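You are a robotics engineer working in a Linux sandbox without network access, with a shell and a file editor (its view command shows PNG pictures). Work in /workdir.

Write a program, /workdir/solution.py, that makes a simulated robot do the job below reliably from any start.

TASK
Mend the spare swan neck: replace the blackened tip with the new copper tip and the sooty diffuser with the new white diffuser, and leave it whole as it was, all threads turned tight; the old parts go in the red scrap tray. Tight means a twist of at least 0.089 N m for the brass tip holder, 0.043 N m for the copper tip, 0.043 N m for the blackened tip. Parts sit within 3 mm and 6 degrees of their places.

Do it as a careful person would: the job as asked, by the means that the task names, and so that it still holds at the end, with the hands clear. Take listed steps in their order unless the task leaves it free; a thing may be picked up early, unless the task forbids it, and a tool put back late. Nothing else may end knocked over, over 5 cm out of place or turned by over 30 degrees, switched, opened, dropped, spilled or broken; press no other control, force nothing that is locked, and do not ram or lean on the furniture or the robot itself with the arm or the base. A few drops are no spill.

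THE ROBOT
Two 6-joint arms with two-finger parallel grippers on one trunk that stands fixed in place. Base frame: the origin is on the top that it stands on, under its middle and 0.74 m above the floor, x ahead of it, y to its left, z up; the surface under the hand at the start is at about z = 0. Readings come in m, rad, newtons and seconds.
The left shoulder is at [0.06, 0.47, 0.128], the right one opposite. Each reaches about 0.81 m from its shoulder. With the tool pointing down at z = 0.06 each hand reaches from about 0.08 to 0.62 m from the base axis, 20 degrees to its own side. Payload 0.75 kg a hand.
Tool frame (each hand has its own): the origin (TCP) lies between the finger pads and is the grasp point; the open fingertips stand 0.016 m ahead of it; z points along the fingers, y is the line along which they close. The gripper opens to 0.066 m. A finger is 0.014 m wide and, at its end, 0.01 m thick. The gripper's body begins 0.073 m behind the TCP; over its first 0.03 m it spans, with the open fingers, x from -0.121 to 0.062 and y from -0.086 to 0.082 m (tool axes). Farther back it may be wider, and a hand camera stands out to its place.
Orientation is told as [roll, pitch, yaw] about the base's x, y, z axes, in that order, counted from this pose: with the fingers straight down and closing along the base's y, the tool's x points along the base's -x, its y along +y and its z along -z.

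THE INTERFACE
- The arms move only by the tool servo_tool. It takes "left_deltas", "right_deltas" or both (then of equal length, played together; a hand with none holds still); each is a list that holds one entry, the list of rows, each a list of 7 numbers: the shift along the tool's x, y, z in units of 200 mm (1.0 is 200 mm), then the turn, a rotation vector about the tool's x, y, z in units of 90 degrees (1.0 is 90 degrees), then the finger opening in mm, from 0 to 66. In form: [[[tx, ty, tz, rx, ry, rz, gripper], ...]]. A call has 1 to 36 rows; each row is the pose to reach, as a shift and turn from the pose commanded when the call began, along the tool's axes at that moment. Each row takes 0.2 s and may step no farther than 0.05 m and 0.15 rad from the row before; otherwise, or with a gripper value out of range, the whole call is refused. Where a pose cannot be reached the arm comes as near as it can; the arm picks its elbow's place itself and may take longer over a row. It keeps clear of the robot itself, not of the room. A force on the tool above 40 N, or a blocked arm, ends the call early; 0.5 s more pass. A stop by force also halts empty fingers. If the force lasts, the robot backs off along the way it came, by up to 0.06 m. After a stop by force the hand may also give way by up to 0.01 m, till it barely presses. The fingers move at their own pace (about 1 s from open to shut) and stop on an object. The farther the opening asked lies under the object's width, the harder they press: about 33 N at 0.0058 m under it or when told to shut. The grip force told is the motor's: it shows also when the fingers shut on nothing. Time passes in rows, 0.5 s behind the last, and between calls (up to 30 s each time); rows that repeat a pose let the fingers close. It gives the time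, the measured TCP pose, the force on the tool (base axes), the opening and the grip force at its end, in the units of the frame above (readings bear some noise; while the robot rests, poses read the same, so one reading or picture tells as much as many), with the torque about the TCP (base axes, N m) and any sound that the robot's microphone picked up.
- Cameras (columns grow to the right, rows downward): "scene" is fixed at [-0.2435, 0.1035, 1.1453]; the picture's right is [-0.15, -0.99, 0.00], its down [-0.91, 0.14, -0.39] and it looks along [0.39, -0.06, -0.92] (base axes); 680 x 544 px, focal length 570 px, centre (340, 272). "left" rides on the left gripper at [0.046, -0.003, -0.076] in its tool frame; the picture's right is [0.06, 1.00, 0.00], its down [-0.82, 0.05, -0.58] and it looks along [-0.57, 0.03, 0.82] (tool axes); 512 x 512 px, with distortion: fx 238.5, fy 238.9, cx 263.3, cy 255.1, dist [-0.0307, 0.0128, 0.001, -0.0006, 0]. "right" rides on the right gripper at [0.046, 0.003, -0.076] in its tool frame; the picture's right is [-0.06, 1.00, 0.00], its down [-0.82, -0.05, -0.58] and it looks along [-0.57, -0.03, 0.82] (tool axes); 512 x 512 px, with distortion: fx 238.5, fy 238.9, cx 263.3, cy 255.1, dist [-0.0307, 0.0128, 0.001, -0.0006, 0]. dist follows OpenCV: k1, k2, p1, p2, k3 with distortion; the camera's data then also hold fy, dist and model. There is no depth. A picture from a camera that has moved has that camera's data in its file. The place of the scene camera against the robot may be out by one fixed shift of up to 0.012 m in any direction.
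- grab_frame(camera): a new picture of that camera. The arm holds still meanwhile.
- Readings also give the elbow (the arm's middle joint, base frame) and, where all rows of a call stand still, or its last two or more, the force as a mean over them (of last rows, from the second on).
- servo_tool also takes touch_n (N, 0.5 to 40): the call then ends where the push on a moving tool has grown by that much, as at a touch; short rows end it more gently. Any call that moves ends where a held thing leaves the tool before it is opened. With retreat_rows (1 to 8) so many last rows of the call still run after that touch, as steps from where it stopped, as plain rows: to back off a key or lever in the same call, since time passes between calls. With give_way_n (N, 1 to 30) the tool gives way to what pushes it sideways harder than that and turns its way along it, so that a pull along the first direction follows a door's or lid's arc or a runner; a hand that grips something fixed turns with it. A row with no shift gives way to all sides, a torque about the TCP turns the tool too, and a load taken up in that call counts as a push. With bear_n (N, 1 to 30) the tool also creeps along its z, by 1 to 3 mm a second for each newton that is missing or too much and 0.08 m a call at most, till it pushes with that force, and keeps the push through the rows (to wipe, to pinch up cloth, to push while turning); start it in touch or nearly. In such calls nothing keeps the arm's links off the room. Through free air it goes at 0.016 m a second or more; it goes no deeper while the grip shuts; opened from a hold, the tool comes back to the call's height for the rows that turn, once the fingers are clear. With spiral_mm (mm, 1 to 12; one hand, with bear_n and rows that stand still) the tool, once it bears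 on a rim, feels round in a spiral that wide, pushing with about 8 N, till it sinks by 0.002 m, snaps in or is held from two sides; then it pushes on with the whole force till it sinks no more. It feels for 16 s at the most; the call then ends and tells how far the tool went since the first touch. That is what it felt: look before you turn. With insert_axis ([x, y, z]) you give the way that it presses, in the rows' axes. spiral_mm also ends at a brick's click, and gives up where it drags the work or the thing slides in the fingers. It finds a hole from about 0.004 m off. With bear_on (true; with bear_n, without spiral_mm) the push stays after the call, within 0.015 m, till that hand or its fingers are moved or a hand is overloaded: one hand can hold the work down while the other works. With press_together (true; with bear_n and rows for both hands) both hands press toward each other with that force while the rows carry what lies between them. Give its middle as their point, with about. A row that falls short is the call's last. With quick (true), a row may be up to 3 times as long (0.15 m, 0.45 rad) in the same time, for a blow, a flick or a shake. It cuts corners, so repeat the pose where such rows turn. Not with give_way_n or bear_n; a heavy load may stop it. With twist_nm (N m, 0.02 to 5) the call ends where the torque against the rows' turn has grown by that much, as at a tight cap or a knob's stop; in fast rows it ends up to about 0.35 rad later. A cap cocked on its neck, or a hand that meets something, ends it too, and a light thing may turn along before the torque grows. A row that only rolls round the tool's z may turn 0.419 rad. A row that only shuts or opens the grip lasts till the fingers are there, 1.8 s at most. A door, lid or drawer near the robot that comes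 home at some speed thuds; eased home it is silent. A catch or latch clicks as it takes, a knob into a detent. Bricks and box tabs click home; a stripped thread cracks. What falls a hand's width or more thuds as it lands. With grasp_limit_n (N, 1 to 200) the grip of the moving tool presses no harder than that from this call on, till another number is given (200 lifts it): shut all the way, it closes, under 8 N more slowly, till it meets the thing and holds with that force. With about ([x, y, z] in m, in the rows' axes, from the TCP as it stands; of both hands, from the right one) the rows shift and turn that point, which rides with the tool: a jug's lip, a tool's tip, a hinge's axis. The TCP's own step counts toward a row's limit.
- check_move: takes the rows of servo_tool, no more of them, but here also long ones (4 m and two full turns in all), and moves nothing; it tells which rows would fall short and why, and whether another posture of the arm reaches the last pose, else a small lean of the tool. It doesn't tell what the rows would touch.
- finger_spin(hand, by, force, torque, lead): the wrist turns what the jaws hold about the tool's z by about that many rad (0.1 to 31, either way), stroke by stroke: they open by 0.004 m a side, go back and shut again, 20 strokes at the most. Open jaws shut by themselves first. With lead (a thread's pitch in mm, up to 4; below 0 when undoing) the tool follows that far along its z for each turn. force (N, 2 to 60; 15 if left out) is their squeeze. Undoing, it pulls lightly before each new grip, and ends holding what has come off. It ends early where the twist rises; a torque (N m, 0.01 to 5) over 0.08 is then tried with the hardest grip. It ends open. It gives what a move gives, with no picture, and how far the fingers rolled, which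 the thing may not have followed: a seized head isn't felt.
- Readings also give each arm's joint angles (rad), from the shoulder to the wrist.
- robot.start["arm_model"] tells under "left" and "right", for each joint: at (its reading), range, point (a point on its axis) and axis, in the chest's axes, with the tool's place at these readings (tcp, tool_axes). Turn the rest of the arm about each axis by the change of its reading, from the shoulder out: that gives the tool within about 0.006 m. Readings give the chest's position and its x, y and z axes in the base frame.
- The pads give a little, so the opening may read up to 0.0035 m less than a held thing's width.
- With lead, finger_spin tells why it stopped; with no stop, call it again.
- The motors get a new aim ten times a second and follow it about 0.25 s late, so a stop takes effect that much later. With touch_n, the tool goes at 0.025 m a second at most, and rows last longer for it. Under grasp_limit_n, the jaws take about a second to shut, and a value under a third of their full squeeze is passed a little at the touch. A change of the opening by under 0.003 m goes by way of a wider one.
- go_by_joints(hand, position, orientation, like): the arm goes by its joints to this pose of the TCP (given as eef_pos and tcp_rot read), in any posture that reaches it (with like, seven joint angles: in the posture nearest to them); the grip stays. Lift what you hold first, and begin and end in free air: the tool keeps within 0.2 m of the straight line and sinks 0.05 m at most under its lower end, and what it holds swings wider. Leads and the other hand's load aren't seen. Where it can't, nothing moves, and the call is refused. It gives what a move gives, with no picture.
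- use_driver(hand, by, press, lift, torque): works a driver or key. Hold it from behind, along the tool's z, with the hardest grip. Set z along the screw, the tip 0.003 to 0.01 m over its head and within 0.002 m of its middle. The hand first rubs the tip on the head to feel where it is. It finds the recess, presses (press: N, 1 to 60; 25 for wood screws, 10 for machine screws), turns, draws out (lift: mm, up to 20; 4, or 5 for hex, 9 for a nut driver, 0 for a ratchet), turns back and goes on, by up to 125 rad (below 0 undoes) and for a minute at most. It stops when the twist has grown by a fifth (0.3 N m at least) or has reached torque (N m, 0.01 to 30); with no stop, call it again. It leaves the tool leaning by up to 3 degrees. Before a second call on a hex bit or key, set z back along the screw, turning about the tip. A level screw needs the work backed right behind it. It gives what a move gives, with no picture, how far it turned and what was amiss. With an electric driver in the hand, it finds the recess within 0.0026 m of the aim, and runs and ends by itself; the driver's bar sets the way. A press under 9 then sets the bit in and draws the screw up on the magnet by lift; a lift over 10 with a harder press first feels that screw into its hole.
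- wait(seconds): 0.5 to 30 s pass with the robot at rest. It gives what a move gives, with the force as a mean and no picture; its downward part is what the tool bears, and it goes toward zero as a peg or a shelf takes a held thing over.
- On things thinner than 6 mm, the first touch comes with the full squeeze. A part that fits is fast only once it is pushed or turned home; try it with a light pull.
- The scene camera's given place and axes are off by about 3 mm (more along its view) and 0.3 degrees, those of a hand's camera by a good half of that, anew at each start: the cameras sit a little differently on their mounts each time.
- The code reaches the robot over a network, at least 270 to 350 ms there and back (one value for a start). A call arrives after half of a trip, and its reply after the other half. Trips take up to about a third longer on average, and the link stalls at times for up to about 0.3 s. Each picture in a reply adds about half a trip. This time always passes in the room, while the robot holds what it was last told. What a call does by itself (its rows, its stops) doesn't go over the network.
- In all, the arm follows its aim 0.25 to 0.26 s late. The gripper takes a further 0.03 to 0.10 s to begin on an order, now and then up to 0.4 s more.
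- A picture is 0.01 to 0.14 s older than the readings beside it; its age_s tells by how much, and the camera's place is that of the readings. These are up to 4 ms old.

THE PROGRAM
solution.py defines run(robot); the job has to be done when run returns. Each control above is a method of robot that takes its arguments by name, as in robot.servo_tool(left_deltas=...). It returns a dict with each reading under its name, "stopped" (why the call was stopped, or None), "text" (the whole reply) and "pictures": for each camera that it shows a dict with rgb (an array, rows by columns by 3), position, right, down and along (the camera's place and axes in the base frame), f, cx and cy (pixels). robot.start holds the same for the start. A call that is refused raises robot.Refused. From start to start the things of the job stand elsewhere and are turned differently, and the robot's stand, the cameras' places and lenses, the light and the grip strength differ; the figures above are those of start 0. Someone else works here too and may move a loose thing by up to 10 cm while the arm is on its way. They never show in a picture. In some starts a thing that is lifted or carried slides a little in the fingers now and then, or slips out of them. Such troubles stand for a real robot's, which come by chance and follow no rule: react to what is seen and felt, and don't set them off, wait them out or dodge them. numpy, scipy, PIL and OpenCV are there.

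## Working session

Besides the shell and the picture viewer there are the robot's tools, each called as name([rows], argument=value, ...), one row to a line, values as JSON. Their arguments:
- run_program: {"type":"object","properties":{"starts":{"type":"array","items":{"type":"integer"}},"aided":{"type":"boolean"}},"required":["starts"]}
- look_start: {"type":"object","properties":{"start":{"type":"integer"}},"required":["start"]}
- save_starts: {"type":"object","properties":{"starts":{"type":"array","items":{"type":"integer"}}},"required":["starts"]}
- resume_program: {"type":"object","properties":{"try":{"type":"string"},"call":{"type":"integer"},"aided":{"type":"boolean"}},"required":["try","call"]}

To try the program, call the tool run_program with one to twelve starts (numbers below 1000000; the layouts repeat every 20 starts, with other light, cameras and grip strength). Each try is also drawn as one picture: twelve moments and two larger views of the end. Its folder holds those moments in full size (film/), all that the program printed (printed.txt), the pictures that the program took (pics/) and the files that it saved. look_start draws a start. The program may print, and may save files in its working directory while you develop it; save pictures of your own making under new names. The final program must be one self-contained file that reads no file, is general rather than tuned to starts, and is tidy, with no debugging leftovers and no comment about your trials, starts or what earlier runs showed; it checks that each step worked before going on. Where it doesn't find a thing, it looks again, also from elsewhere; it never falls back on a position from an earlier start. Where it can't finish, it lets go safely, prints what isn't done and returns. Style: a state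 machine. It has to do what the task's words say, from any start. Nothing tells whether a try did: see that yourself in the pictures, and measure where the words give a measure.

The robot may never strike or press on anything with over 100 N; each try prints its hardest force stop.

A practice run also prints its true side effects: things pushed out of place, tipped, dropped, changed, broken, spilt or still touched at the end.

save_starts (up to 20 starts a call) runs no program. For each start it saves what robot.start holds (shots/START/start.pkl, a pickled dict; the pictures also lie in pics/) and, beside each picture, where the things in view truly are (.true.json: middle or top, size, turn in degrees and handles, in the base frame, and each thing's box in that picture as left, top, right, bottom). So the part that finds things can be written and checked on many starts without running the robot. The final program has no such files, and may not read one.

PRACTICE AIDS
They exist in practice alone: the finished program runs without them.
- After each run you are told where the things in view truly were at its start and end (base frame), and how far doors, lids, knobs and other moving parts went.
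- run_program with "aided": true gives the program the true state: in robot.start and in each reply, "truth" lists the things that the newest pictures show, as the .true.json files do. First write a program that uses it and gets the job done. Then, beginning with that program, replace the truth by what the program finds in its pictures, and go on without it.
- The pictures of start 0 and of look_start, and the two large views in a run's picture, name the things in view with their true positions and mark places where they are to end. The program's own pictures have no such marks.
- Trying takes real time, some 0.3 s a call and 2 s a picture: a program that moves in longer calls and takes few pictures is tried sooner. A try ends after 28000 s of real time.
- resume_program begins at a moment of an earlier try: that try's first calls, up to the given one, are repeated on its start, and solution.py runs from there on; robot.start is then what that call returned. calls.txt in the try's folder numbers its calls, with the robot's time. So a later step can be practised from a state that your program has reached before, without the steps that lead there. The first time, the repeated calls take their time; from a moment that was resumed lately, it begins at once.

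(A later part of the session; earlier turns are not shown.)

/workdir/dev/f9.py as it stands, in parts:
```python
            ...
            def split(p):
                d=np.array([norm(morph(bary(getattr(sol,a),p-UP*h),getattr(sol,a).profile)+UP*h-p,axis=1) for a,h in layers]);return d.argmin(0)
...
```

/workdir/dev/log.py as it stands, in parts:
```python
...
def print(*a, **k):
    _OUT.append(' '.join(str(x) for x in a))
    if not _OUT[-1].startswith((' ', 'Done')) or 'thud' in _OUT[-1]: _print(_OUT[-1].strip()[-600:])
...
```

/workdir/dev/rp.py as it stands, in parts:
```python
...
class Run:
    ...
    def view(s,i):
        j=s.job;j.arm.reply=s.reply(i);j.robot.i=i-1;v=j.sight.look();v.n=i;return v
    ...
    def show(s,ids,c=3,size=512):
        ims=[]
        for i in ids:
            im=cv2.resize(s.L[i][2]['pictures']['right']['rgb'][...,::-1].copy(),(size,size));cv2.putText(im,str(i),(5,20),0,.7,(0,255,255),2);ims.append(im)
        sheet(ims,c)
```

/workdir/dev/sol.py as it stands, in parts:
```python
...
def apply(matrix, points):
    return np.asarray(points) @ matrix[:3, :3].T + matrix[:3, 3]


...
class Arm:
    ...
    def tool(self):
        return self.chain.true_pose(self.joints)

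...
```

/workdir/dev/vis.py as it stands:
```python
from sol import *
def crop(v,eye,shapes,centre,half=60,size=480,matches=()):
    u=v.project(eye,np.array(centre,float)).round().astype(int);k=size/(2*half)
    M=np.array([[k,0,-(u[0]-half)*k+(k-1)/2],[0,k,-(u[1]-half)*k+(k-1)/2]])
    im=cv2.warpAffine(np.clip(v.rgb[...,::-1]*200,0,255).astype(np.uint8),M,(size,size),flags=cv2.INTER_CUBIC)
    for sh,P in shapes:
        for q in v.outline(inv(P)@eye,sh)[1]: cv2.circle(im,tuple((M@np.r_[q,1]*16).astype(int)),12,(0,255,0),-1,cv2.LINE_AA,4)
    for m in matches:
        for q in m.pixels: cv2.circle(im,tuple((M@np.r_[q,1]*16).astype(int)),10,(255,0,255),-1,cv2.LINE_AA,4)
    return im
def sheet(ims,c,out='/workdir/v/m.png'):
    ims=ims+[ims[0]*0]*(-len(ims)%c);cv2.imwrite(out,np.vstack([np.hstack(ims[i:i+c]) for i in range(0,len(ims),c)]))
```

```bash
cd /workdir/runs; ls 043_start2; cut -c1-220 043_start6/detail.txt | sed -n 20,75p
```

```text
cal.pkl
calls.txt
detail.txt
film
film.png
fits.pkl
fits0.png
fits1.png
fits2.png
fits3.png
fits4.png
fits5.png
log.pkl
pics
printed.txt
snap.pkl
solution.py
    shows_on_neck [47] at [200.6 -52.2 123.4] moved [-0.4 -0.3 -3.3] tilt [ 1.6 -0.1] share 0.44
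    shows_on_neck [47] at [202.  -52.6 118. ] moved [ 0.3  0.  -8.8] tilt [-2.6  1. ] share 0.47
    shows_on_neck [47] at [201.3 -52.3 117.6] moved [-0.  -0.3 -9.1] tilt [-1.5  0.3] share 0.49
    shows_on_neck [47] at [201.1 -51.3 120.2] moved [-0.5  0.5 -6.6] tilt [-0.2 -1.2] share 0.39
  [47] t=125 -> grip_loose  tool [201.7 -51.9 252.9] w 0.0503 nicke[199 -54 163]/-45/2
    grip 1 [1.25, 0.28, 1.38, -0.03, 1.5, -0.02] z [-0.0, -0.0, -1.0] room 6.3
    grip_loose [51] at [201.3 -52.6 119.6] moved [-0.   0.2  0. ] tilt [-0.6  1.9] share 0.99
  [54] t=142 -> lift  tool [201.7 -51.3 173.3] w 0.0273 nicke[200 -54 163]/-45/2
    look [57] at [200.7 -52.5 148.2] moved [-0.5 -0.   1.4] tilt [0.6 1.7] share 0.97
  [57] t=146 -> deliver  tool [201.4 -50.6 200.5] w 0.0273 
    look [61] at [ 259.1 -530.9   17.8] moved [ 0.1  0.  -0.1] tilt [0.2 0.1] share 0.91
    set_down [55.0, 55.3, 54.0, 52.1, 50.8, 50.7, 50.6] [-5.5, 3.4, 21.7]
    park [72] at [ 259.8 -530.4   -0.5] moved [-0.7 -0.2 -0. ] tilt [-0.1  0.1] share 0.89
  [72] t=175 -> next_step  tool [ 260.2 -531.4  113.3] w 0.0469 swan [181 -37  75]/-45/0 white[ 141 -251   28]/-107/0 coppe[ 222 -339   15]/-68/0 nicke[ 254 -533   42]/-132/0 black[200 -55 179]/-45/0 brass[200 -55 157]/-
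Done: off
    refine [79] at [ 259.9 -530.3   -2. ] moved [ 0.2  0.1 -1.4] axis [ -0.2   0.1 100. ] share 0.80
  [79] t=191 -> grip_loose  tool [ 259.4 -530.3  140.3] w 0.0501 nicke[ 254 -533   42]/-132/0
    grip 1 [-0.29, -0.3, 2.53, -0.03, 0.93, -0.02] z [-0.0, 0.0, -1.0] room 37.5
    grip_loose [85] at [ 260.2 -530.6   -2. ] moved [ 0.3 -0.1  0. ] tilt [-0.1  0.1] share 0.81
  [89] t=213 -> lift  tool [ 259.8 -530.2   50.8] w 0.0269 nicke[ 254 -533   42]/-132/0
    look [92] at [ 258.6 -530.8   24.6] moved [-0.2 -0.   1.5] tilt [0.5 0. ] share 0.84
  [92] t=218 -> deliver  tool [ 258.9 -530.8   75.8] w 0.0269 
DROP [94] shroud at [ 216.3 -180.   219.7]
mount: the part has slipped out of the fingers
  [97] t=233 -> find  tool [201.2 -52.8 285.7] w 0.0389 nicke[ 201 -341   14]/125/90
    shows_on_neck [102] at [201.  -52.7 106.6] moved [ -0.8   0.5 -20.2] tilt [-1.2  3.8] share 0.44
    shows_on_neck [102] at [200.8 -52.5 105.5] moved [ -0.    0.6 -21.3] tilt [1.2 2. ] share 0.42
    shows_on_neck [102] at [200.8 -52.5 107.5] moved [  0.9   0.5 -19.3] tilt [ 3.7 -0.7] share 0.39
    shows_on_neck [102] at [201.  -52.6 106.1] moved [ -0.8  -0.4 -20.6] tilt [-2.5  2.7] share 0.46
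    shows_on_neck [102] at [200.9 -52.4 105.4] moved [ -0.   -0.4 -21.3] tilt [0.1 0.2] share 0.43
    shows_on_neck [102] at [200.8 -52.5 107.4] moved [  0.9  -0.4 -19.3] tilt [ 2.4 -2. ] share 0.40
    shows_on_neck [102] at [201.1 -52.5 107.7] moved [ -0.7  -1.2 -19. ] tilt [-4.1  0.2] share 0.41
    shows_on_neck [102] at [201.  -52.3 105.1] moved [  0.   -1.3 -21.6] tilt [-2.1 -1.9] share 0.39
    shows_on_neck [102] at [200.9 -52.4 106.9] moved [  0.9  -1.3 -19.8] tilt [ 0.1 -3.5] share 0.37
  [102] t=244 -> grip_mounted  tool [201.5 -52.5 253.1] w 0.0500 
    track_neck [107] at [200.8 -52.4  -1.2] moved [-0.6 -0.4 -0. ] tilt [ 0. -0.] share 0.38
grip_mounted: the fingers have not closed on the shroud
  [115] t=270 -> find  tool [201.6 -52.1 180.6] w 0.0382 nicke[ 201 -341   14]/125/90
    shows_on_neck [121] at [201.  -52.7 107.2] moved [ -0.9   0.5 -19.6] tilt [-0.3  3.8] share 0.43
    shows_on_neck [121] at [200.9 -52.5 105.9] moved [ -0.1   0.6 -20.8] tilt [1.3 1.8] share 0.40
    shows_on_neck [121] at [200.9 -52.5 107.7] moved [  0.9   0.5 -19.1] tilt [3.2 0.2] share 0.38
    shows_on_neck [121] at [201.1 -52.6 106.1] moved [ -0.9  -0.3 -20.6] tilt [-2.2  2.2] share 0.43
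    shows_on_neck [121] at [201.  -52.4 105.3] moved [ -0.1  -0.3 -21.5] tilt [0.3 0.4] share 0.41
    shows_on_neck [121] at [200.8 -52.5 106.7] moved [  0.9  -0.4 -20. ] tilt [ 1.8 -1.2] share 0.39
    shows_on_neck [121] at [201.2 -52.6 107.5] moved [ -0.8  -1.2 -19.2] tilt [-4.1 -0.1] share 0.41
    shows_on_neck [121] at [201.  -52.4 106.2] moved [ -0.   -1.2 -20.5] tilt [-2.2 -2.1] share 0.39
    shows_on_neck [121] at [201.  -52.5 107.9] moved [  0.9  -1.3 -18.8] tilt [-0.5 -4.8] share 0.39
  [121] t=284 -> grip_mounted  tool [201.7 -52.6 253.6] w 0.0503 
    track_neck [126] at [200.9 -52.8  -1.2] moved [-0.  -0.3 -0. ] tilt [ 0. -0.] share 0.44
    settle 7
grip_mounted: the fingers have not closed on the shroud
  [137] t=314 -> find  tool [200.5 -53.  179.1] w 0.0381 nicke[ 201 -341   14]/125/90
    shows_on_neck [143] at [200.9 -52.8 106.1] moved [ -1.1   0.7 -20.6] tilt [-0.5  4.2] share 0.42
    shows_on_neck [143] at [200.8 -52.6 105.9] moved [ -0.3   0.7 -20.8] tilt [1.1 2.1] share 0.43
    shows_on_neck [143] at [200.7 -52.6 107.6] moved [  0.6   0.6 -19.1] tilt [ 3.7 -0.4] share 0.41
    shows_on_neck [143] at [201.1 -52.6 105.5] moved [ -1.2  -0.1 -21.2] tilt [-2.2  2.3] share 0.46
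```

```bash
cd /workdir/runs; grep -n -B14 -m2 "held up" 043_start11/detail.txt | cut -c1-240; echo ======; grep -n -B12 -m1 "held up" 043_start13/detail.txt | cut -c1-240; echo =====;  grep -n -B8 -A3 "held up" 043_start14/detail.txt | cut -c1-240; echo ====; grep -n -B8 -A3 "held up" 043_start16/detail.txt | cut -c1-240; cat ../dev/calls.py
```

```text
111-  [316] t=755 -> find  tool [ 194.3 -283.1  218.5] w 0.0210 coppe[ 200 -283   15]/-81/0
112-    candidates [320] [([194.0, -283.0, -3.0], [0.0, -0.0, 1.0]), ([193.0, -285.0, 2.0], [0.5, 0.9, -0.0]), ([194.0, -286.0, 2.0], [0.4, 0.9, -0.0])]
113-    refine [324] at [ 194.2 -283.5   -3.4] moved [ 0.6 -0.8 -0.1] axis [  0.4  -0.3 100. ] share 0.93
114-  [324] t=778 -> grip_loose  tool [ 194.  -282.   139.9] w 0.0500 coppe[ 200 -283   15]/-81/0
115-    grip 1 [0.95, -0.19, 2.49, 0.01, 0.8, -0.01] z [-0.0, -0.0, -1.0] room 0.4
116-    grip_loose [330] at [ 194.4 -283.2   -3.4] moved [0.2 0.3 0. ] tilt [ 0.3 -0.2] share 0.95
117-  [336] t=809 -> lift  tool [ 192.9 -282.5   35.1] w 0.0083 coppe[ 200 -282   15]/-80/2
118-    look [339] at [ 193.9 -281.3   24.1] moved [0.5 0.  0.8] tilt [ 0.2 -0.2] share 0.61
119-  [339] t=814 -> deliver  tool [ 193.5 -282.1   61.8] w 0.0083 
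120-    look [343] at [ 268.8 -420.3   16.8] moved [ 0.1  0.  -0. ] tilt [0.1 0.1] share 0.43
121-    set_down [40.8, 41.6, 41.7, 40.3, 38.3, 36.6, 36.1, 35.8, 35.7] [-3.2, -1.0, 15.3]
122-    park [356] at [ 270.5 -419.8   -2.9] moved [-1.1 -0.1  0. ] tilt [-0.4 -0. ] share 0.96
123-  [356] t=843 -> next_step  tool [ 270.  -420.4   56.7] w 0.0289 swan [259 -42  75]/-88/0 white[ 228 -634    8]/122/0 coppe[ 277 -420   15]/-120/0 nicke[260 -69 154]/-88/0 black[260 -69 179]/-88/0 brass[260 -69 157]/-88/0
124-Done: tip
125:find: the arm was held up (stopped in row 19 (right hand): the force on the tool passed its limit at 53 N (the readings are from after the stop); the commanded pose is now the measured one)
126-  [362] t=859 -> find  tool [ 237.9 -594.2  296.3] w 0.0626 white[ 228 -634    8]/122/0
127:find: the arm was held up (stopped in row 4 (right hand): the force on the tool passed its limit at 48 N (the readings are from after the stop); the commanded pose is now the measured one)
======
92-  [245] t=588 -> grip_loose  tool [ 169.9 -300.6  139.3] w 0.0499 coppe[ 177 -309   15]/-137/0
93-    grip 1 [0.99, -0.24, 2.59, -0.09, 0.79, 0.62] z [-0.0, -0.0, -1.0] room 6.3
94-    grip_loose [251] at [ 171.9 -299.4    0.9] moved [ 0.8  0.6 -0. ] tilt [-0.7  0.2] share 0.94
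95-  [254] t=614 -> lift  tool [ 171.2 -299.5   26.7] w 0.0079 coppe[ 177 -309   15]/-138/0
96-    look [257] at [ 173.7 -298.2   27.3] moved [ 0.2 -0.  -0.7] tilt [-0.7 -0.1] share 0.71
97-  [257] t=619 -> deliver  tool [ 172.8 -298.5   53.8] w 0.0086 
98-    look [261] at [ 269.  -421.2   17.8] moved [-0.1 -0.  -0.8] tilt [0. 0.] share 0.57
99-    look [261] at [ 269.8 -421.    16.5] moved [ 0.8 -0.   4.6] tilt [0. 0.] share 0.79
100-    set_down [31.0, 30.2, 30.4, 30.4, 28.5, 27.3, 26.1, 25.9, 25.9] [-4.8, -1.2, 18.8]
101-    park [274] at [ 269.5 -420.1    0.1] moved [-1.2  0.2 -0. ] tilt [-0.4 -0.2] share 0.96
102-  [274] t=649 -> next_step  tool [ 268.1 -421.6   59.6] w 0.0285 swan [216 -61  75]/-39/0 white[ 214 -640    8]/-148/0 coppe[ 269 -431   15]/-152/0 nicke[237 -77 154]/-39/0 black[237 -77 179]/-39/0 brass[237 -77 157]/-39/0
103-Done: tip
104:find: the arm was held up (stopped in row 18 (right hand): the force on the tool passed its limit at 48 N (the readings are from after the stop); the commanded pose is now the measured one)
=====
38-DROP [110] white diffuser at [ 170.  -340.4  164.2]
39-deliver: dropped
40-  [112] t=278 -> find  tool [ 170.3 -340.8  184.3] w 0.0301 white[ 177 -337    8]/-97/0
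41-    candidates [116] [([170.0, -341.0, -3.0], [-0.0, 0.0, 1.0]), ([170.0, -347.0, 7.0], [0.2, 1.0, -0.0]), ([181.0, -347.0, 7.0], [-0.9, 0.4, -0.0])]
42-    refine [120] at [ 169.8 -340.8   -2.8] moved [-0.4 -0.1  0.1] axis [ -0.   0. 100.] share 0.82
43-  [120] t=300 -> grip_loose  tool [ 184.  -324.8  140.1] w 0.0501 white[ 177 -337    8]/-97/0
44-    grip 1 [0.87, -0.34, 2.7, 0.06, 0.72, -1.51] z [-0.0, -0.0, -1.0] room 5.2
45-    grip_loose [126] at [ 170.3 -340.8   -2.8] moved [ 0.5 -0.1 -0. ] tilt [0. 0.] share 0.84
46:grip_loose: the arm was held up (out of reach)
47-  [131] t=323 -> find  tool [ 183.2 -325.6  149.8] w 0.0459 white[ 177 -337    8]/-97/0
48-    refine [138] at [ 169.7 -341.    -2.2] moved [-0.5 -0.2  0.7] axis [ -0.  -0. 100.] share 0.83
49-  [138] t=340 -> grip_loose  tool [ 183.5 -324.9  139.9] w 0.0499 white[ 177 -337    8]/-97/0
50-    grip 2 [0.87, -0.35, 2.7, 0.06, 0.73, -1.51] z [-0.0, -0.0, -1.0] room 5.8
51-    grip_loose [145] at [ 170.4 -341.2   -2.2] moved [ 0.7 -0.2 -0. ] tilt [0. 0.] share 0.87
52:grip_loose: the arm was held up (out of reach)
53-  [150] t=364 -> find  tool [ 184.3 -326.4  150.1] w 0.0461 white[ 177 -337    8]/-97/0
54-    refine [157] at [ 170.1 -340.9   -2.4] moved [-0.3  0.3 -0.2] axis [  0.   0. 100.] share 0.85
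55-  [157] t=381 -> grip_loose  tool [ 184.6 -325.7  139.8] w 0.0501 white[ 177 -337    8]/-97/0
56-    grip 2 [0.86, -0.35, 2.7, 0.06, 0.73, 1.79] z [-0.0, -0.0, -1.0] room 3.2
57-    grip_loose [164] at [ 169.8 -340.7   -2.4] moved [-0.3  0.2 -0. ] tilt [-0.  0.] share 0.81
58:grip_loose: the arm was held up (out of reach)
59-  [169] t=410 -> find  tool [ 183.1 -325.8  150.3] w 0.0456 white[ 177 -337    8]/-97/0
60-    refine [176] at [ 170.2 -340.8   -3.3] moved [ 0.4 -0.1 -0.9] axis [ -0.   0. 100.] share 0.86
61-  [176] t=424 -> grip_loose  tool [ 183.6 -325.3  140.1] w 0.0498 white[ 177 -337    8]/-97/0
====
230-    shows_on_neck [445] at [187.  -87.9 106.3] moved [  0.2  -0.7 -20.4] tilt [0.4 0.1] share 0.33
231-    shows_on_neck [445] at [186.9 -87.7 105.1] moved [  1.1  -0.7 -21.6] tilt [-0.2 -3.1] share 0.36
232-    shows_on_neck [445] at [187.  -88.1 105.8] moved [ -0.6  -1.6 -20.9] tilt [-2.2  4.1] share 0.37
233-    shows_on_neck [445] at [187.1 -87.9 105.3] moved [  0.2  -1.6 -21.4] tilt [-3.   1.3] share 0.35
234-    shows_on_neck [445] at [187.  -87.7 104.7] moved [  1.1  -1.7 -22. ] tilt [-3.8 -3.6] share 0.37
235-    candidates [447] [([338.0, -64.0, 11.0], [-0.2, 1.0, -0.0])]
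236-    refine [452] at [345.7 -65.7   7.9] moved [ 7.7 -1.5 -3.6] axis [-16.1  98.7  -1.8] share 0.33
237-    candidates [455] [([18.0, -50.0, 11.0], [0.3, 0.9, 0.0])]
238:find: the arm was held up (out of reach)
239-  [460] t=1095 -> find  tool [ 32.6 -10.  169.5] w 0.0621 nicke[ 250 -337   14]/-172/90
240-    shows_on_neck [466] at [186.6 -88.1 107.4] moved [ -0.6   0.4 -19.4] tilt [4.8 2.9] share 0.39
241-    shows_on_neck [466] at [186.6 -88.  107.8] moved [  0.3   0.4 -18.9] tilt [ 3.8 -0.2] share 0.41
from rp import *
def calls(name,a,b):
    L=pickle.load(open(f'/workdir/runs/{name}/log.pkl','rb'))
    for i in range(a,min(b+1,len(L))):
        n,kw,o=L[i]
        if 'right_eef_pos' not in o: print(i,n);continue
        r=np.array(kw['right_deltas'][0]) if 'right_deltas' in kw else None
        print(i,n[:5],'' if r is None else '%2d rows %s'%(len(r),np.round(r[-1]*[200,200,200,90,90,90,1])),{k:v for k,v in kw.items() if k[-2:] in('_n','nm')} or '','t %.1f'%o['clock'],np.round(np.array(o['right_eef_pos'])*1000,1),'w %.4f g %.0f'%(o['right_width'],o['right_grip_force']),'F',o['right_ft_force'],(o['stopped'] or '')[-45:],[l for l in o['text'].split('\n') if 'heard' in l] or '')
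if __name__=='__main__': calls(sys.argv[1],int(sys.argv[2]),int(sys.argv[3]))
```

```bash
cd /workdir/dev; python3 calls.py 043_start11 356 364 | cut -c1-230; python3 calls.py 043_start14 126 131 | cut -c1-230; python3 - <<'E'
from rp import *
R=Run('043_start14')
for i in range(126,131): print([l for l in R.L[i][2]['text'].split('\n') if 'reach' in l])
R=Run('043_start11');j=R.job
for i in range(356,364):
    if 'right_eef_pos' in R.L[i][2]: j.arm.reply=R.L[i][2];print(i,j.arm.joints,j.arm.tool[:3,3])
E
ls ../runs/043_start11/film
```

```text
356 grab_frame
357 servo  2 rows [ 0.  0.  0.  0.  0.  0. 50.]  t 845.4 [ 275.2 -417.3   58. ] w 0.0505 g 0 F [-1.1, -1.4, -1.4]  
358 servo 10 rows [  -9.    1. -174.   -0.    1.   -0.   50.]  t 849.1 [ 273.8 -416.9  232.1] w 0.0505 g 0 F [-1.0, -0.9, -1.8]  
359 servo 22 rows [  98. -202.  -57.    3.   -3.  116.   50.]  t 853.8 [ 241.7 -594.7  276.9] w 0.0505 g 0 F [1.0, -0.9, 2.1] ); the commanded pose is now the measured one 
360 go_by   t 854.9 [ 241.6 -594.8  276.6] w 0.0505 g 0 F [-0.2, 0.1, -0.8]  
361 servo  2 rows [ 0.  0.  0.  0.  0.  0. 62.]  t 856.3 [ 241.6 -594.8  276.8] w 0.0626 g 0 F [0.5, 0.8, -0.7]  
362 servo  9 rows [  0.   1. -20.   0.  -0.  -0.  62.]  t 859.0 [ 243.  -595.8  297.3] w 0.0626 g 0 F [0.2, -0.6, -0.3]  
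363 servo  2 rows [ 0.  0.  0.  0.  0.  0. 50.]  t 861.0 [ 242.9 -595.8  297.4] w 0.0501 g 0 F [-0.1, -1.4, 0.2]  
364 servo  7 rows [-41. -22.  14.   1.  -3.  19.  50.]  t 863.4 [ 247.5 -599.   294.9] w 0.0501 g 0 F [1.5, 4.8, -0.2] ); the commanded pose is now the measured one 
126 grab_frame
127 servo  6 rows [ 3.  1. 21.  0.  0.  0. 34.]  t 314.5 [ 169.  -328.5   22.9] w 0.0343 g 0 F [-0.1, 0.5, 1.6]  
128 go_by   t 315.6 [ 169.  -328.7   22.6] w 0.0343 g 0 F [0.9, 0.0, -0.6]  
129 servo  2 rows [ 0.  0.  0.  0.  0.  0. 46.]  t 317.0 [ 169.1 -328.7   22.7] w 0.0459 g 0 F [0.2, 1.0, -0.9]  
130 servo  8 rows [ -2.  -1. -20.  -0.  -0.  -0.  46.]  t 319.6 [ 168.1 -328.6   42.8] w 0.0459 g 0 F [0.0, 0.2, -0.2]  
131 servo 11 rows [ -10.  -27. -108.    0.   -1.   -1.   46.]  t 322.6 [ 179.5 -311.2  151.4] w 0.0459 g 0 F [-0.2, -0.6, -0.9]  
[]
["right hand out of reach, approached as far as the arm can: row 3 (row 3: the arm would meet the robot's body; short by 0.004 m and 0.0 rad)"]
[]
[]
[]
357 [ 0.24 -0.31  2.5   0.    0.89 -0.  ] [ 0.27 -0.42  0.06]
358 [ 0.23 -0.5   2.03  0.01  1.56 -0.01] [ 0.27 -0.42  0.23]
359 [-0.65 -0.47  1.86  0.06  1.71  0.81] [ 0.24 -0.59  0.28]
360 [-0.65 -0.47  1.86  0.05  1.71  0.81] [ 0.24 -0.59  0.28]
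361 [-0.65 -0.47  1.86  0.06  1.71  0.81] [ 0.24 -0.59  0.28]
362 [-0.65 -0.45  1.78  0.06  1.77  0.81] [ 0.24 -0.59  0.3 ]
363 [-0.65 -0.45  1.78  0.06  1.77  0.81] [ 0.24 -0.59  0.3 ]
00_0s.png
01_30s.png
02_82s.png
03_113s.png
04_170s.png
05_215s.png
06_301s.png
07_375s.png
08_520s.png
09_643s.png
10_838s.png
11_912s.png
```

View /workdir/runs/043_start11/film.png

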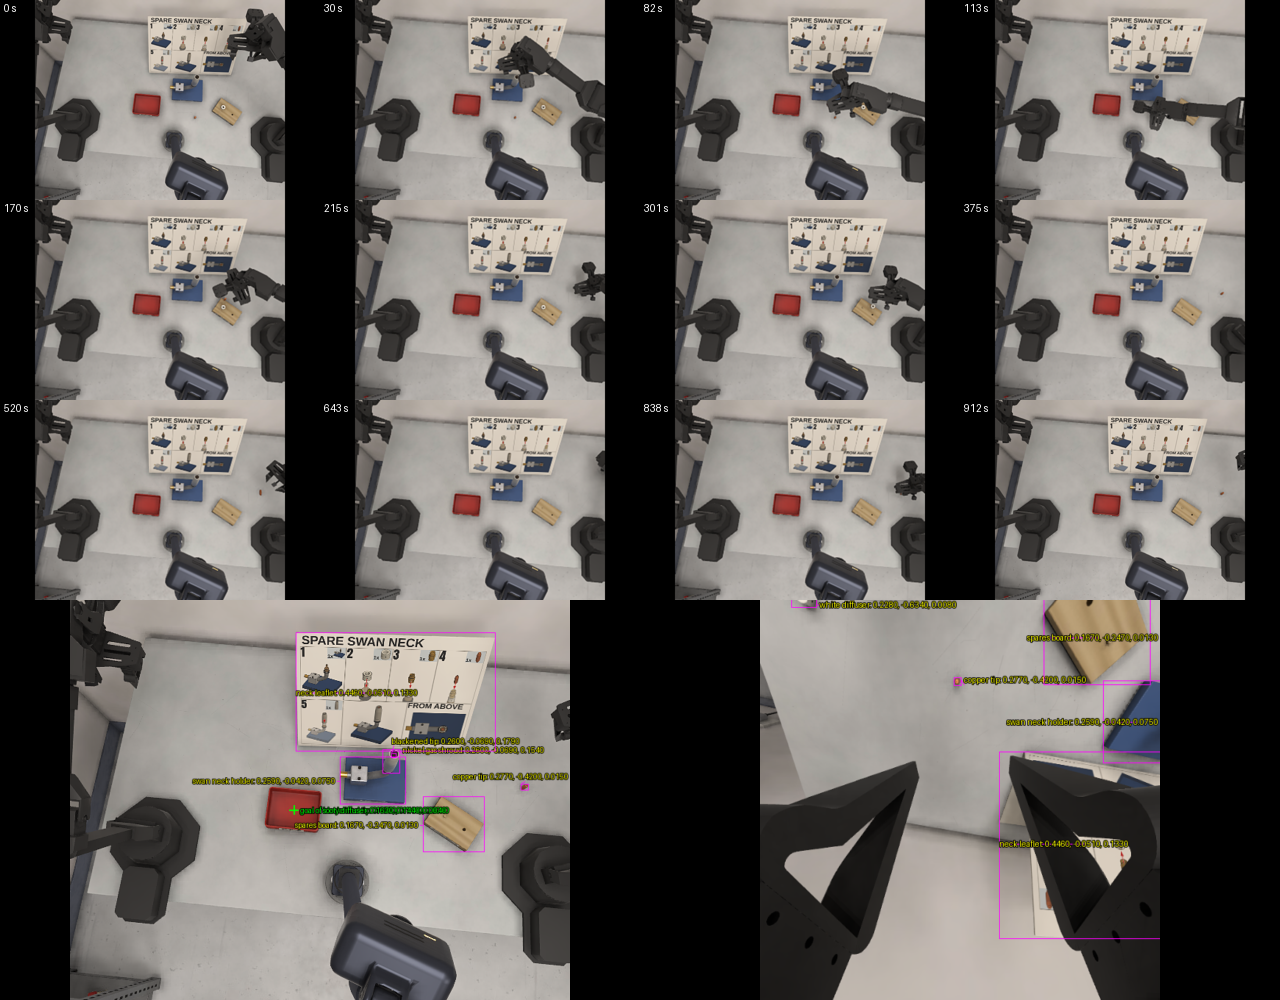

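```bash
cd /workdir/dev; python3 - <<'E'
from rp import *
R=Run('043_start11');j=R.job
out=[]
for i in R.pics:
    v=R.view(i);c=v.camera
    if c[1,2]<-.3 and c[1,3]<-.3: out.append(i);print(i,c[:3,3],c[:3,2])
R.show(out[:6])
E
```

```text
139 [ 0.19 -0.6   0.11] [ 0.37 -0.44 -0.82]
154 [ 0.19 -0.6   0.12] [ 0.38 -0.44 -0.81]
159 [ 0.24 -0.38  0.22] [ 0.39 -0.43 -0.82]
212 [ 0.25 -0.38  0.34] [ 0.29 -0.5  -0.82]
214 [ 0.24 -0.38  0.22] [ 0.39 -0.43 -0.82]
254 [ 0.38 -0.58  0.22] [ 0.03 -0.58 -0.82]
262 [ 0.41 -0.5   0.04] [-0.23 -0.97 -0.06]
271 [ 0.41 -0.5   0.05] [-0.24 -0.97 -0.06]
294 [ 0.24 -0.38  0.21] [ 0.39 -0.43 -0.82]
```

View /workdir/v/m.png

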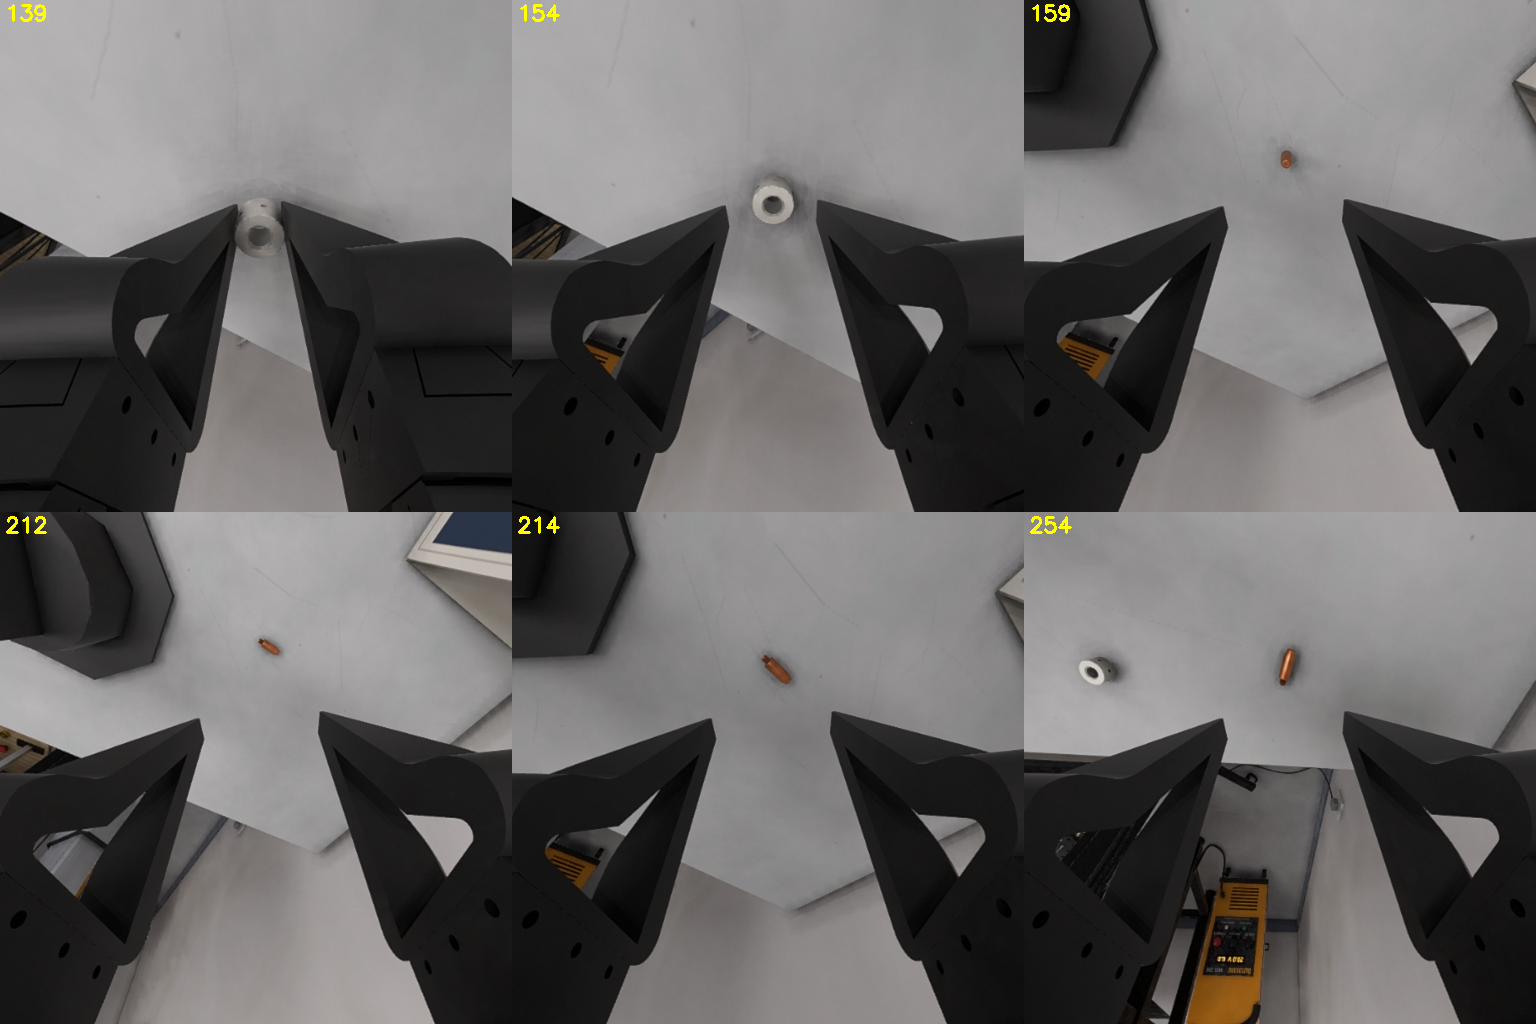

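```bash
cd /workdir/dev; python3 - <<'E'
from rp import *
for run in ('043_start11','043_start13'):
  R=Run(run);j=R.job
  for i,(n,kw,o) in enumerate(R.L):
    if o.get('stopped') and ('limit' in o['stopped'] or 'blocked' in o['stopped']):
        j.arm.reply=o;T=j.arm.tool;print(run,i,j.arm.joints,T[:3,3],'box',apply(T,[-.121,0,-.09]),'elbow',o['right_elbow'],o['right_ft_force'],o['right_wrist_torque'])
print(R.L[i][2]['text'][:100])
R=Run('043_start11');R.show([262,271,252],3,640)
E
```

```text
043_start11 359 [-0.65 -0.47  1.86  0.06  1.71  0.81] [ 0.24 -0.59  0.28] box [ 0.25 -0.72  0.36] elbow [-0.0057, -0.4173, 0.421] [1.0, -0.9, 2.1] [-0.02, 0.08, 0.04]
043_start11 364 [-0.66 -0.45  1.79  0.07  1.74  0.82] [ 0.24 -0.6   0.29] box [ 0.25 -0.72  0.38] elbow [-0.0027, -0.4197, 0.4227] [1.5, 4.8, -0.2] [-0.7, 0.2, 0.15]
043_start11 369 [-0.68 -0.43  1.77  0.06  1.72  0.78] [ 0.25 -0.61  0.29] box [ 0.25 -0.73  0.38] elbow [0.0049, -0.4253, 0.4253] [3.4, 3.4, 0.2] [-0.58, 0.38, 0.3]
043_start11 374 [-0.7  -0.43  1.76  0.05  1.71  0.75] [ 0.25 -0.62  0.3 ] box [ 0.25 -0.74  0.39] elbow [0.007, -0.4242, 0.4267] [5.1, -2.1, -1.8] [0.2, 0.62, 0.59]
043_start11 379 [-0.7  -0.42  1.75  0.04  1.71  0.74] [ 0.25 -0.62  0.3 ] box [ 0.25 -0.74  0.39] elbow [0.0086, -0.4278, 0.4288] [5.9, 2.0, -0.2] [-0.48, 0.69, 0.43]
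043_start11 384 [-0.71 -0.42  1.74  0.04  1.71  0.72] [ 0.24 -0.62  0.3 ] box [ 0.25 -0.74  0.39] elbow [0.0077, -0.425, 0.4287] [-0.9, 0.8, -0.9] [0.02, 0.0, 0.0]
043_start13 277 [-0.61 -0.47  1.88 -0.04  1.73  0.79] [ 0.24 -0.58  0.27] box [ 0.26 -0.71  0.36] elbow [-0.005, -0.4209, 0.4243] [2.6, -0.7, 1.9] [0.04, 0.01, -0.02]
043_start13 282 [-0.63 -0.44  1.81 -0.03  1.76  0.8 ] [ 0.24 -0.59  0.29] box [ 0.26 -0.71  0.37] elbow [-0.002, -0.427, 0.4251] [0.6, -1.1, -0.4] [-0.1, -0.02, 0.03]
043_start13 287 [-0.65 -0.42  1.78 -0.04  1.75  0.78] [ 0.25 -0.6   0.29] box [ 0.27 -0.72  0.38] elbow [0.0067, -0.4286, 0.4276] [-0.5, 0.2, -2.2] [-0.08, -0.04, 0.03]
043_start13 292 [-0.67 -0.42  1.75 -0.05  1.76  0.74] [ 0.25 -0.61  0.3 ] box [ 0.27 -0.73  0.39] elbow [0.0063, -0.4298, 0.4261] [-1.0, 0.1, -2.9] [-0.03, 0.06, 0.11]
043_start13 297 [-0.68 -0.41  1.73 -0.05  1.76  0.72] [ 0.25 -0.61  0.31] box [ 0.27 -0.73  0.4 ] elbow [0.0106, -0.4282, 0.4279] [1.5, 1.2, -3.0] [0.06, 0.25, 0.21]
043_start13 302 [-0.69 -0.41  1.72 -0.05  1.77  0.71] [ 0.25 -0.61  0.31] box [ 0.27 -0.73  0.4 ] elbow [0.0104, -0.4263, 0.4264] [1.1, 1.0, -4.4] [0.14, 0.25, 0.29]
clock: 716.3
left_eef_pos: [0.3004, 0.4699, 0.3256]
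left_tcp_rot: [0.004, 0.009, -0.005]
left_ft_forTraceback (most recent call last):
  File "<stdin>", line 8, in <module>
  File "/workdir/dev/rp.py", line 32, in show
    im=cv2.resize(s.L[i][2]['pictures']['right']['rgb'][...,::-1].copy(),(size,size));cv2.putText(im,str(i),(5,20),0,.7,(0,255,255),2);ims.append(im)
                  ~~~~~~~~~~~~~~~~~~~~~^^^^^^^^^
KeyError: 'right'
```

View /workdir/v/m.png

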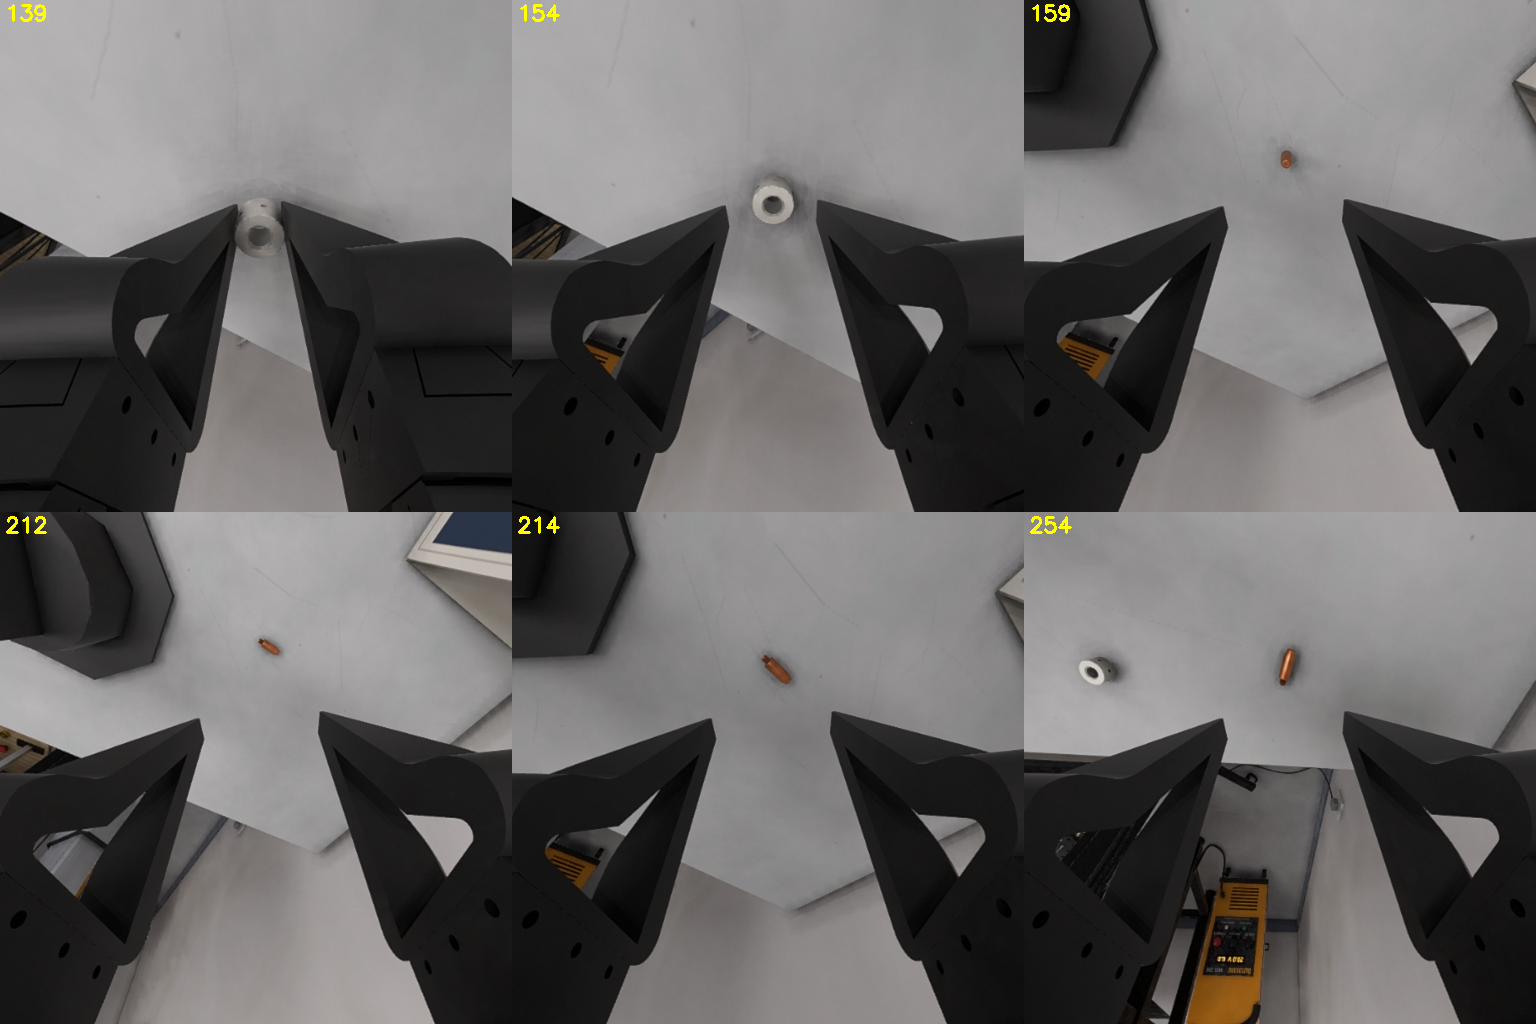

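```bash
cd /workdir/dev; python3 - <<'E'
from rp import *
R=Run('043_start11');print([i for i in R.pics if 245<i<275]);R.show([262,271],2,768)
E
```

```text
[254, 256, 262, 271]
```

View /workdir/v/m.png

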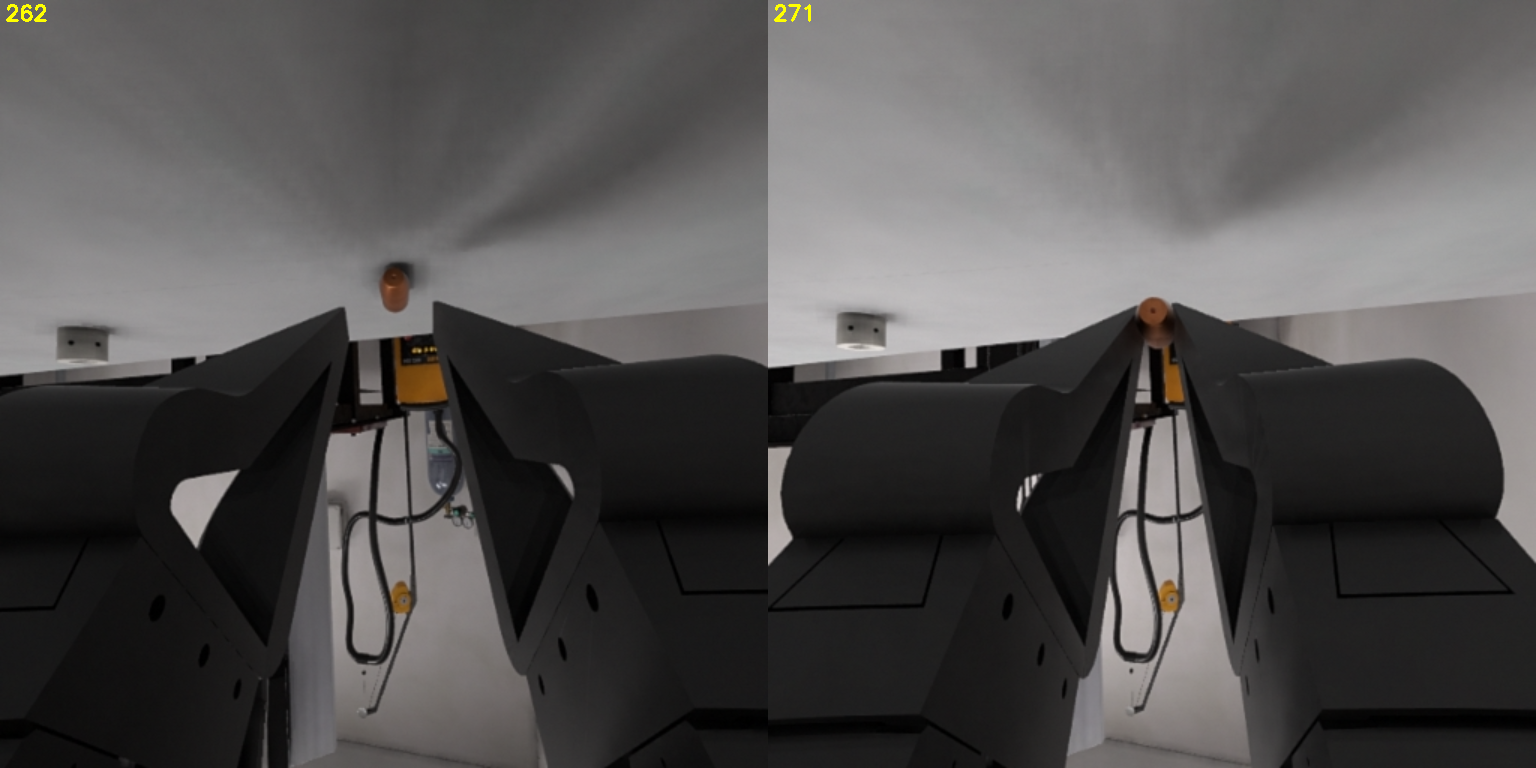

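```bash
cd /workdir/dev; python3 - <<'E'
from rp import *
def ray(v,px):
    K=np.array([[v.focal[0],0,v.centre[0]],[0,v.focal[1],v.centre[1]],[0,0,1]])
    u=cv2.undistortPoints(np.float32([[px]]),K,v.lens)[0,0];return v.camera[:3,:3]@np.r_[u,1]
R=Run('043_start11');v=R.view(262)
for px in ((328,480),(335,750),(290,660)):
    d=ray(v,np.array(px)/1.5);c=v.camera[:3,3];print(px,[c+d*(y-c[1])/d[1] for y in (-.76,-.9,-1.2)])
ims=[]
for run in ('043_start2','043_start16','043_start14','043_start13','043_start6'):
  R=Run(run);best=sorted(R.pics,key=lambda i:(lambda c:c[1,2]+.4*c[0,2]-.3*c[2,2])(R.view(i).camera))[:2]
  for i in best[:2 if run[-2:] in('t2',) else 1]:
    c=R.view(i).camera;print(run,i,c[:3,3],c[:3,2]);im=R.L[i][2]['pictures']['right']['rgb'][::-1,::-1,::-1].copy();ims.append(im)
sheet(ims,3)
E
```

```text
(328, 480) [array([ 0.29, -0.76,  0.1 ]), array([ 0.23, -0.9 ,  0.13]), array([ 0.09, -1.2 ,  0.19])]
(335, 750) [array([ 0.29, -0.76,  0.29]), array([ 0.22, -0.9 ,  0.43]), array([ 0.08, -1.2 ,  0.73])]
(290, 660) [array([ 0.26, -0.76,  0.23]), array([ 0.17, -0.9 ,  0.34]), array([-0.01, -1.2 ,  0.56])]
043_start2 372 [ 0.43 -0.49  0.06] [-0.32 -0.95 -0.06]
043_start2 381 [ 0.42 -0.5   0.05] [-0.32 -0.95 -0.07]
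043_start16 156 [ 0.43 -0.49  0.06] [-0.32 -0.95 -0.06]
043_start14 347 [ 0.23 -0.59  0.36] [-0.17 -0.55 -0.82]
043_start13 8 [ 0.24 -0.03  0.35] [ 0.13 -0.51 -0.85]
043_start6 77 [ 0.25 -0.48  0.21] [ 0.13 -0.56 -0.82]
```

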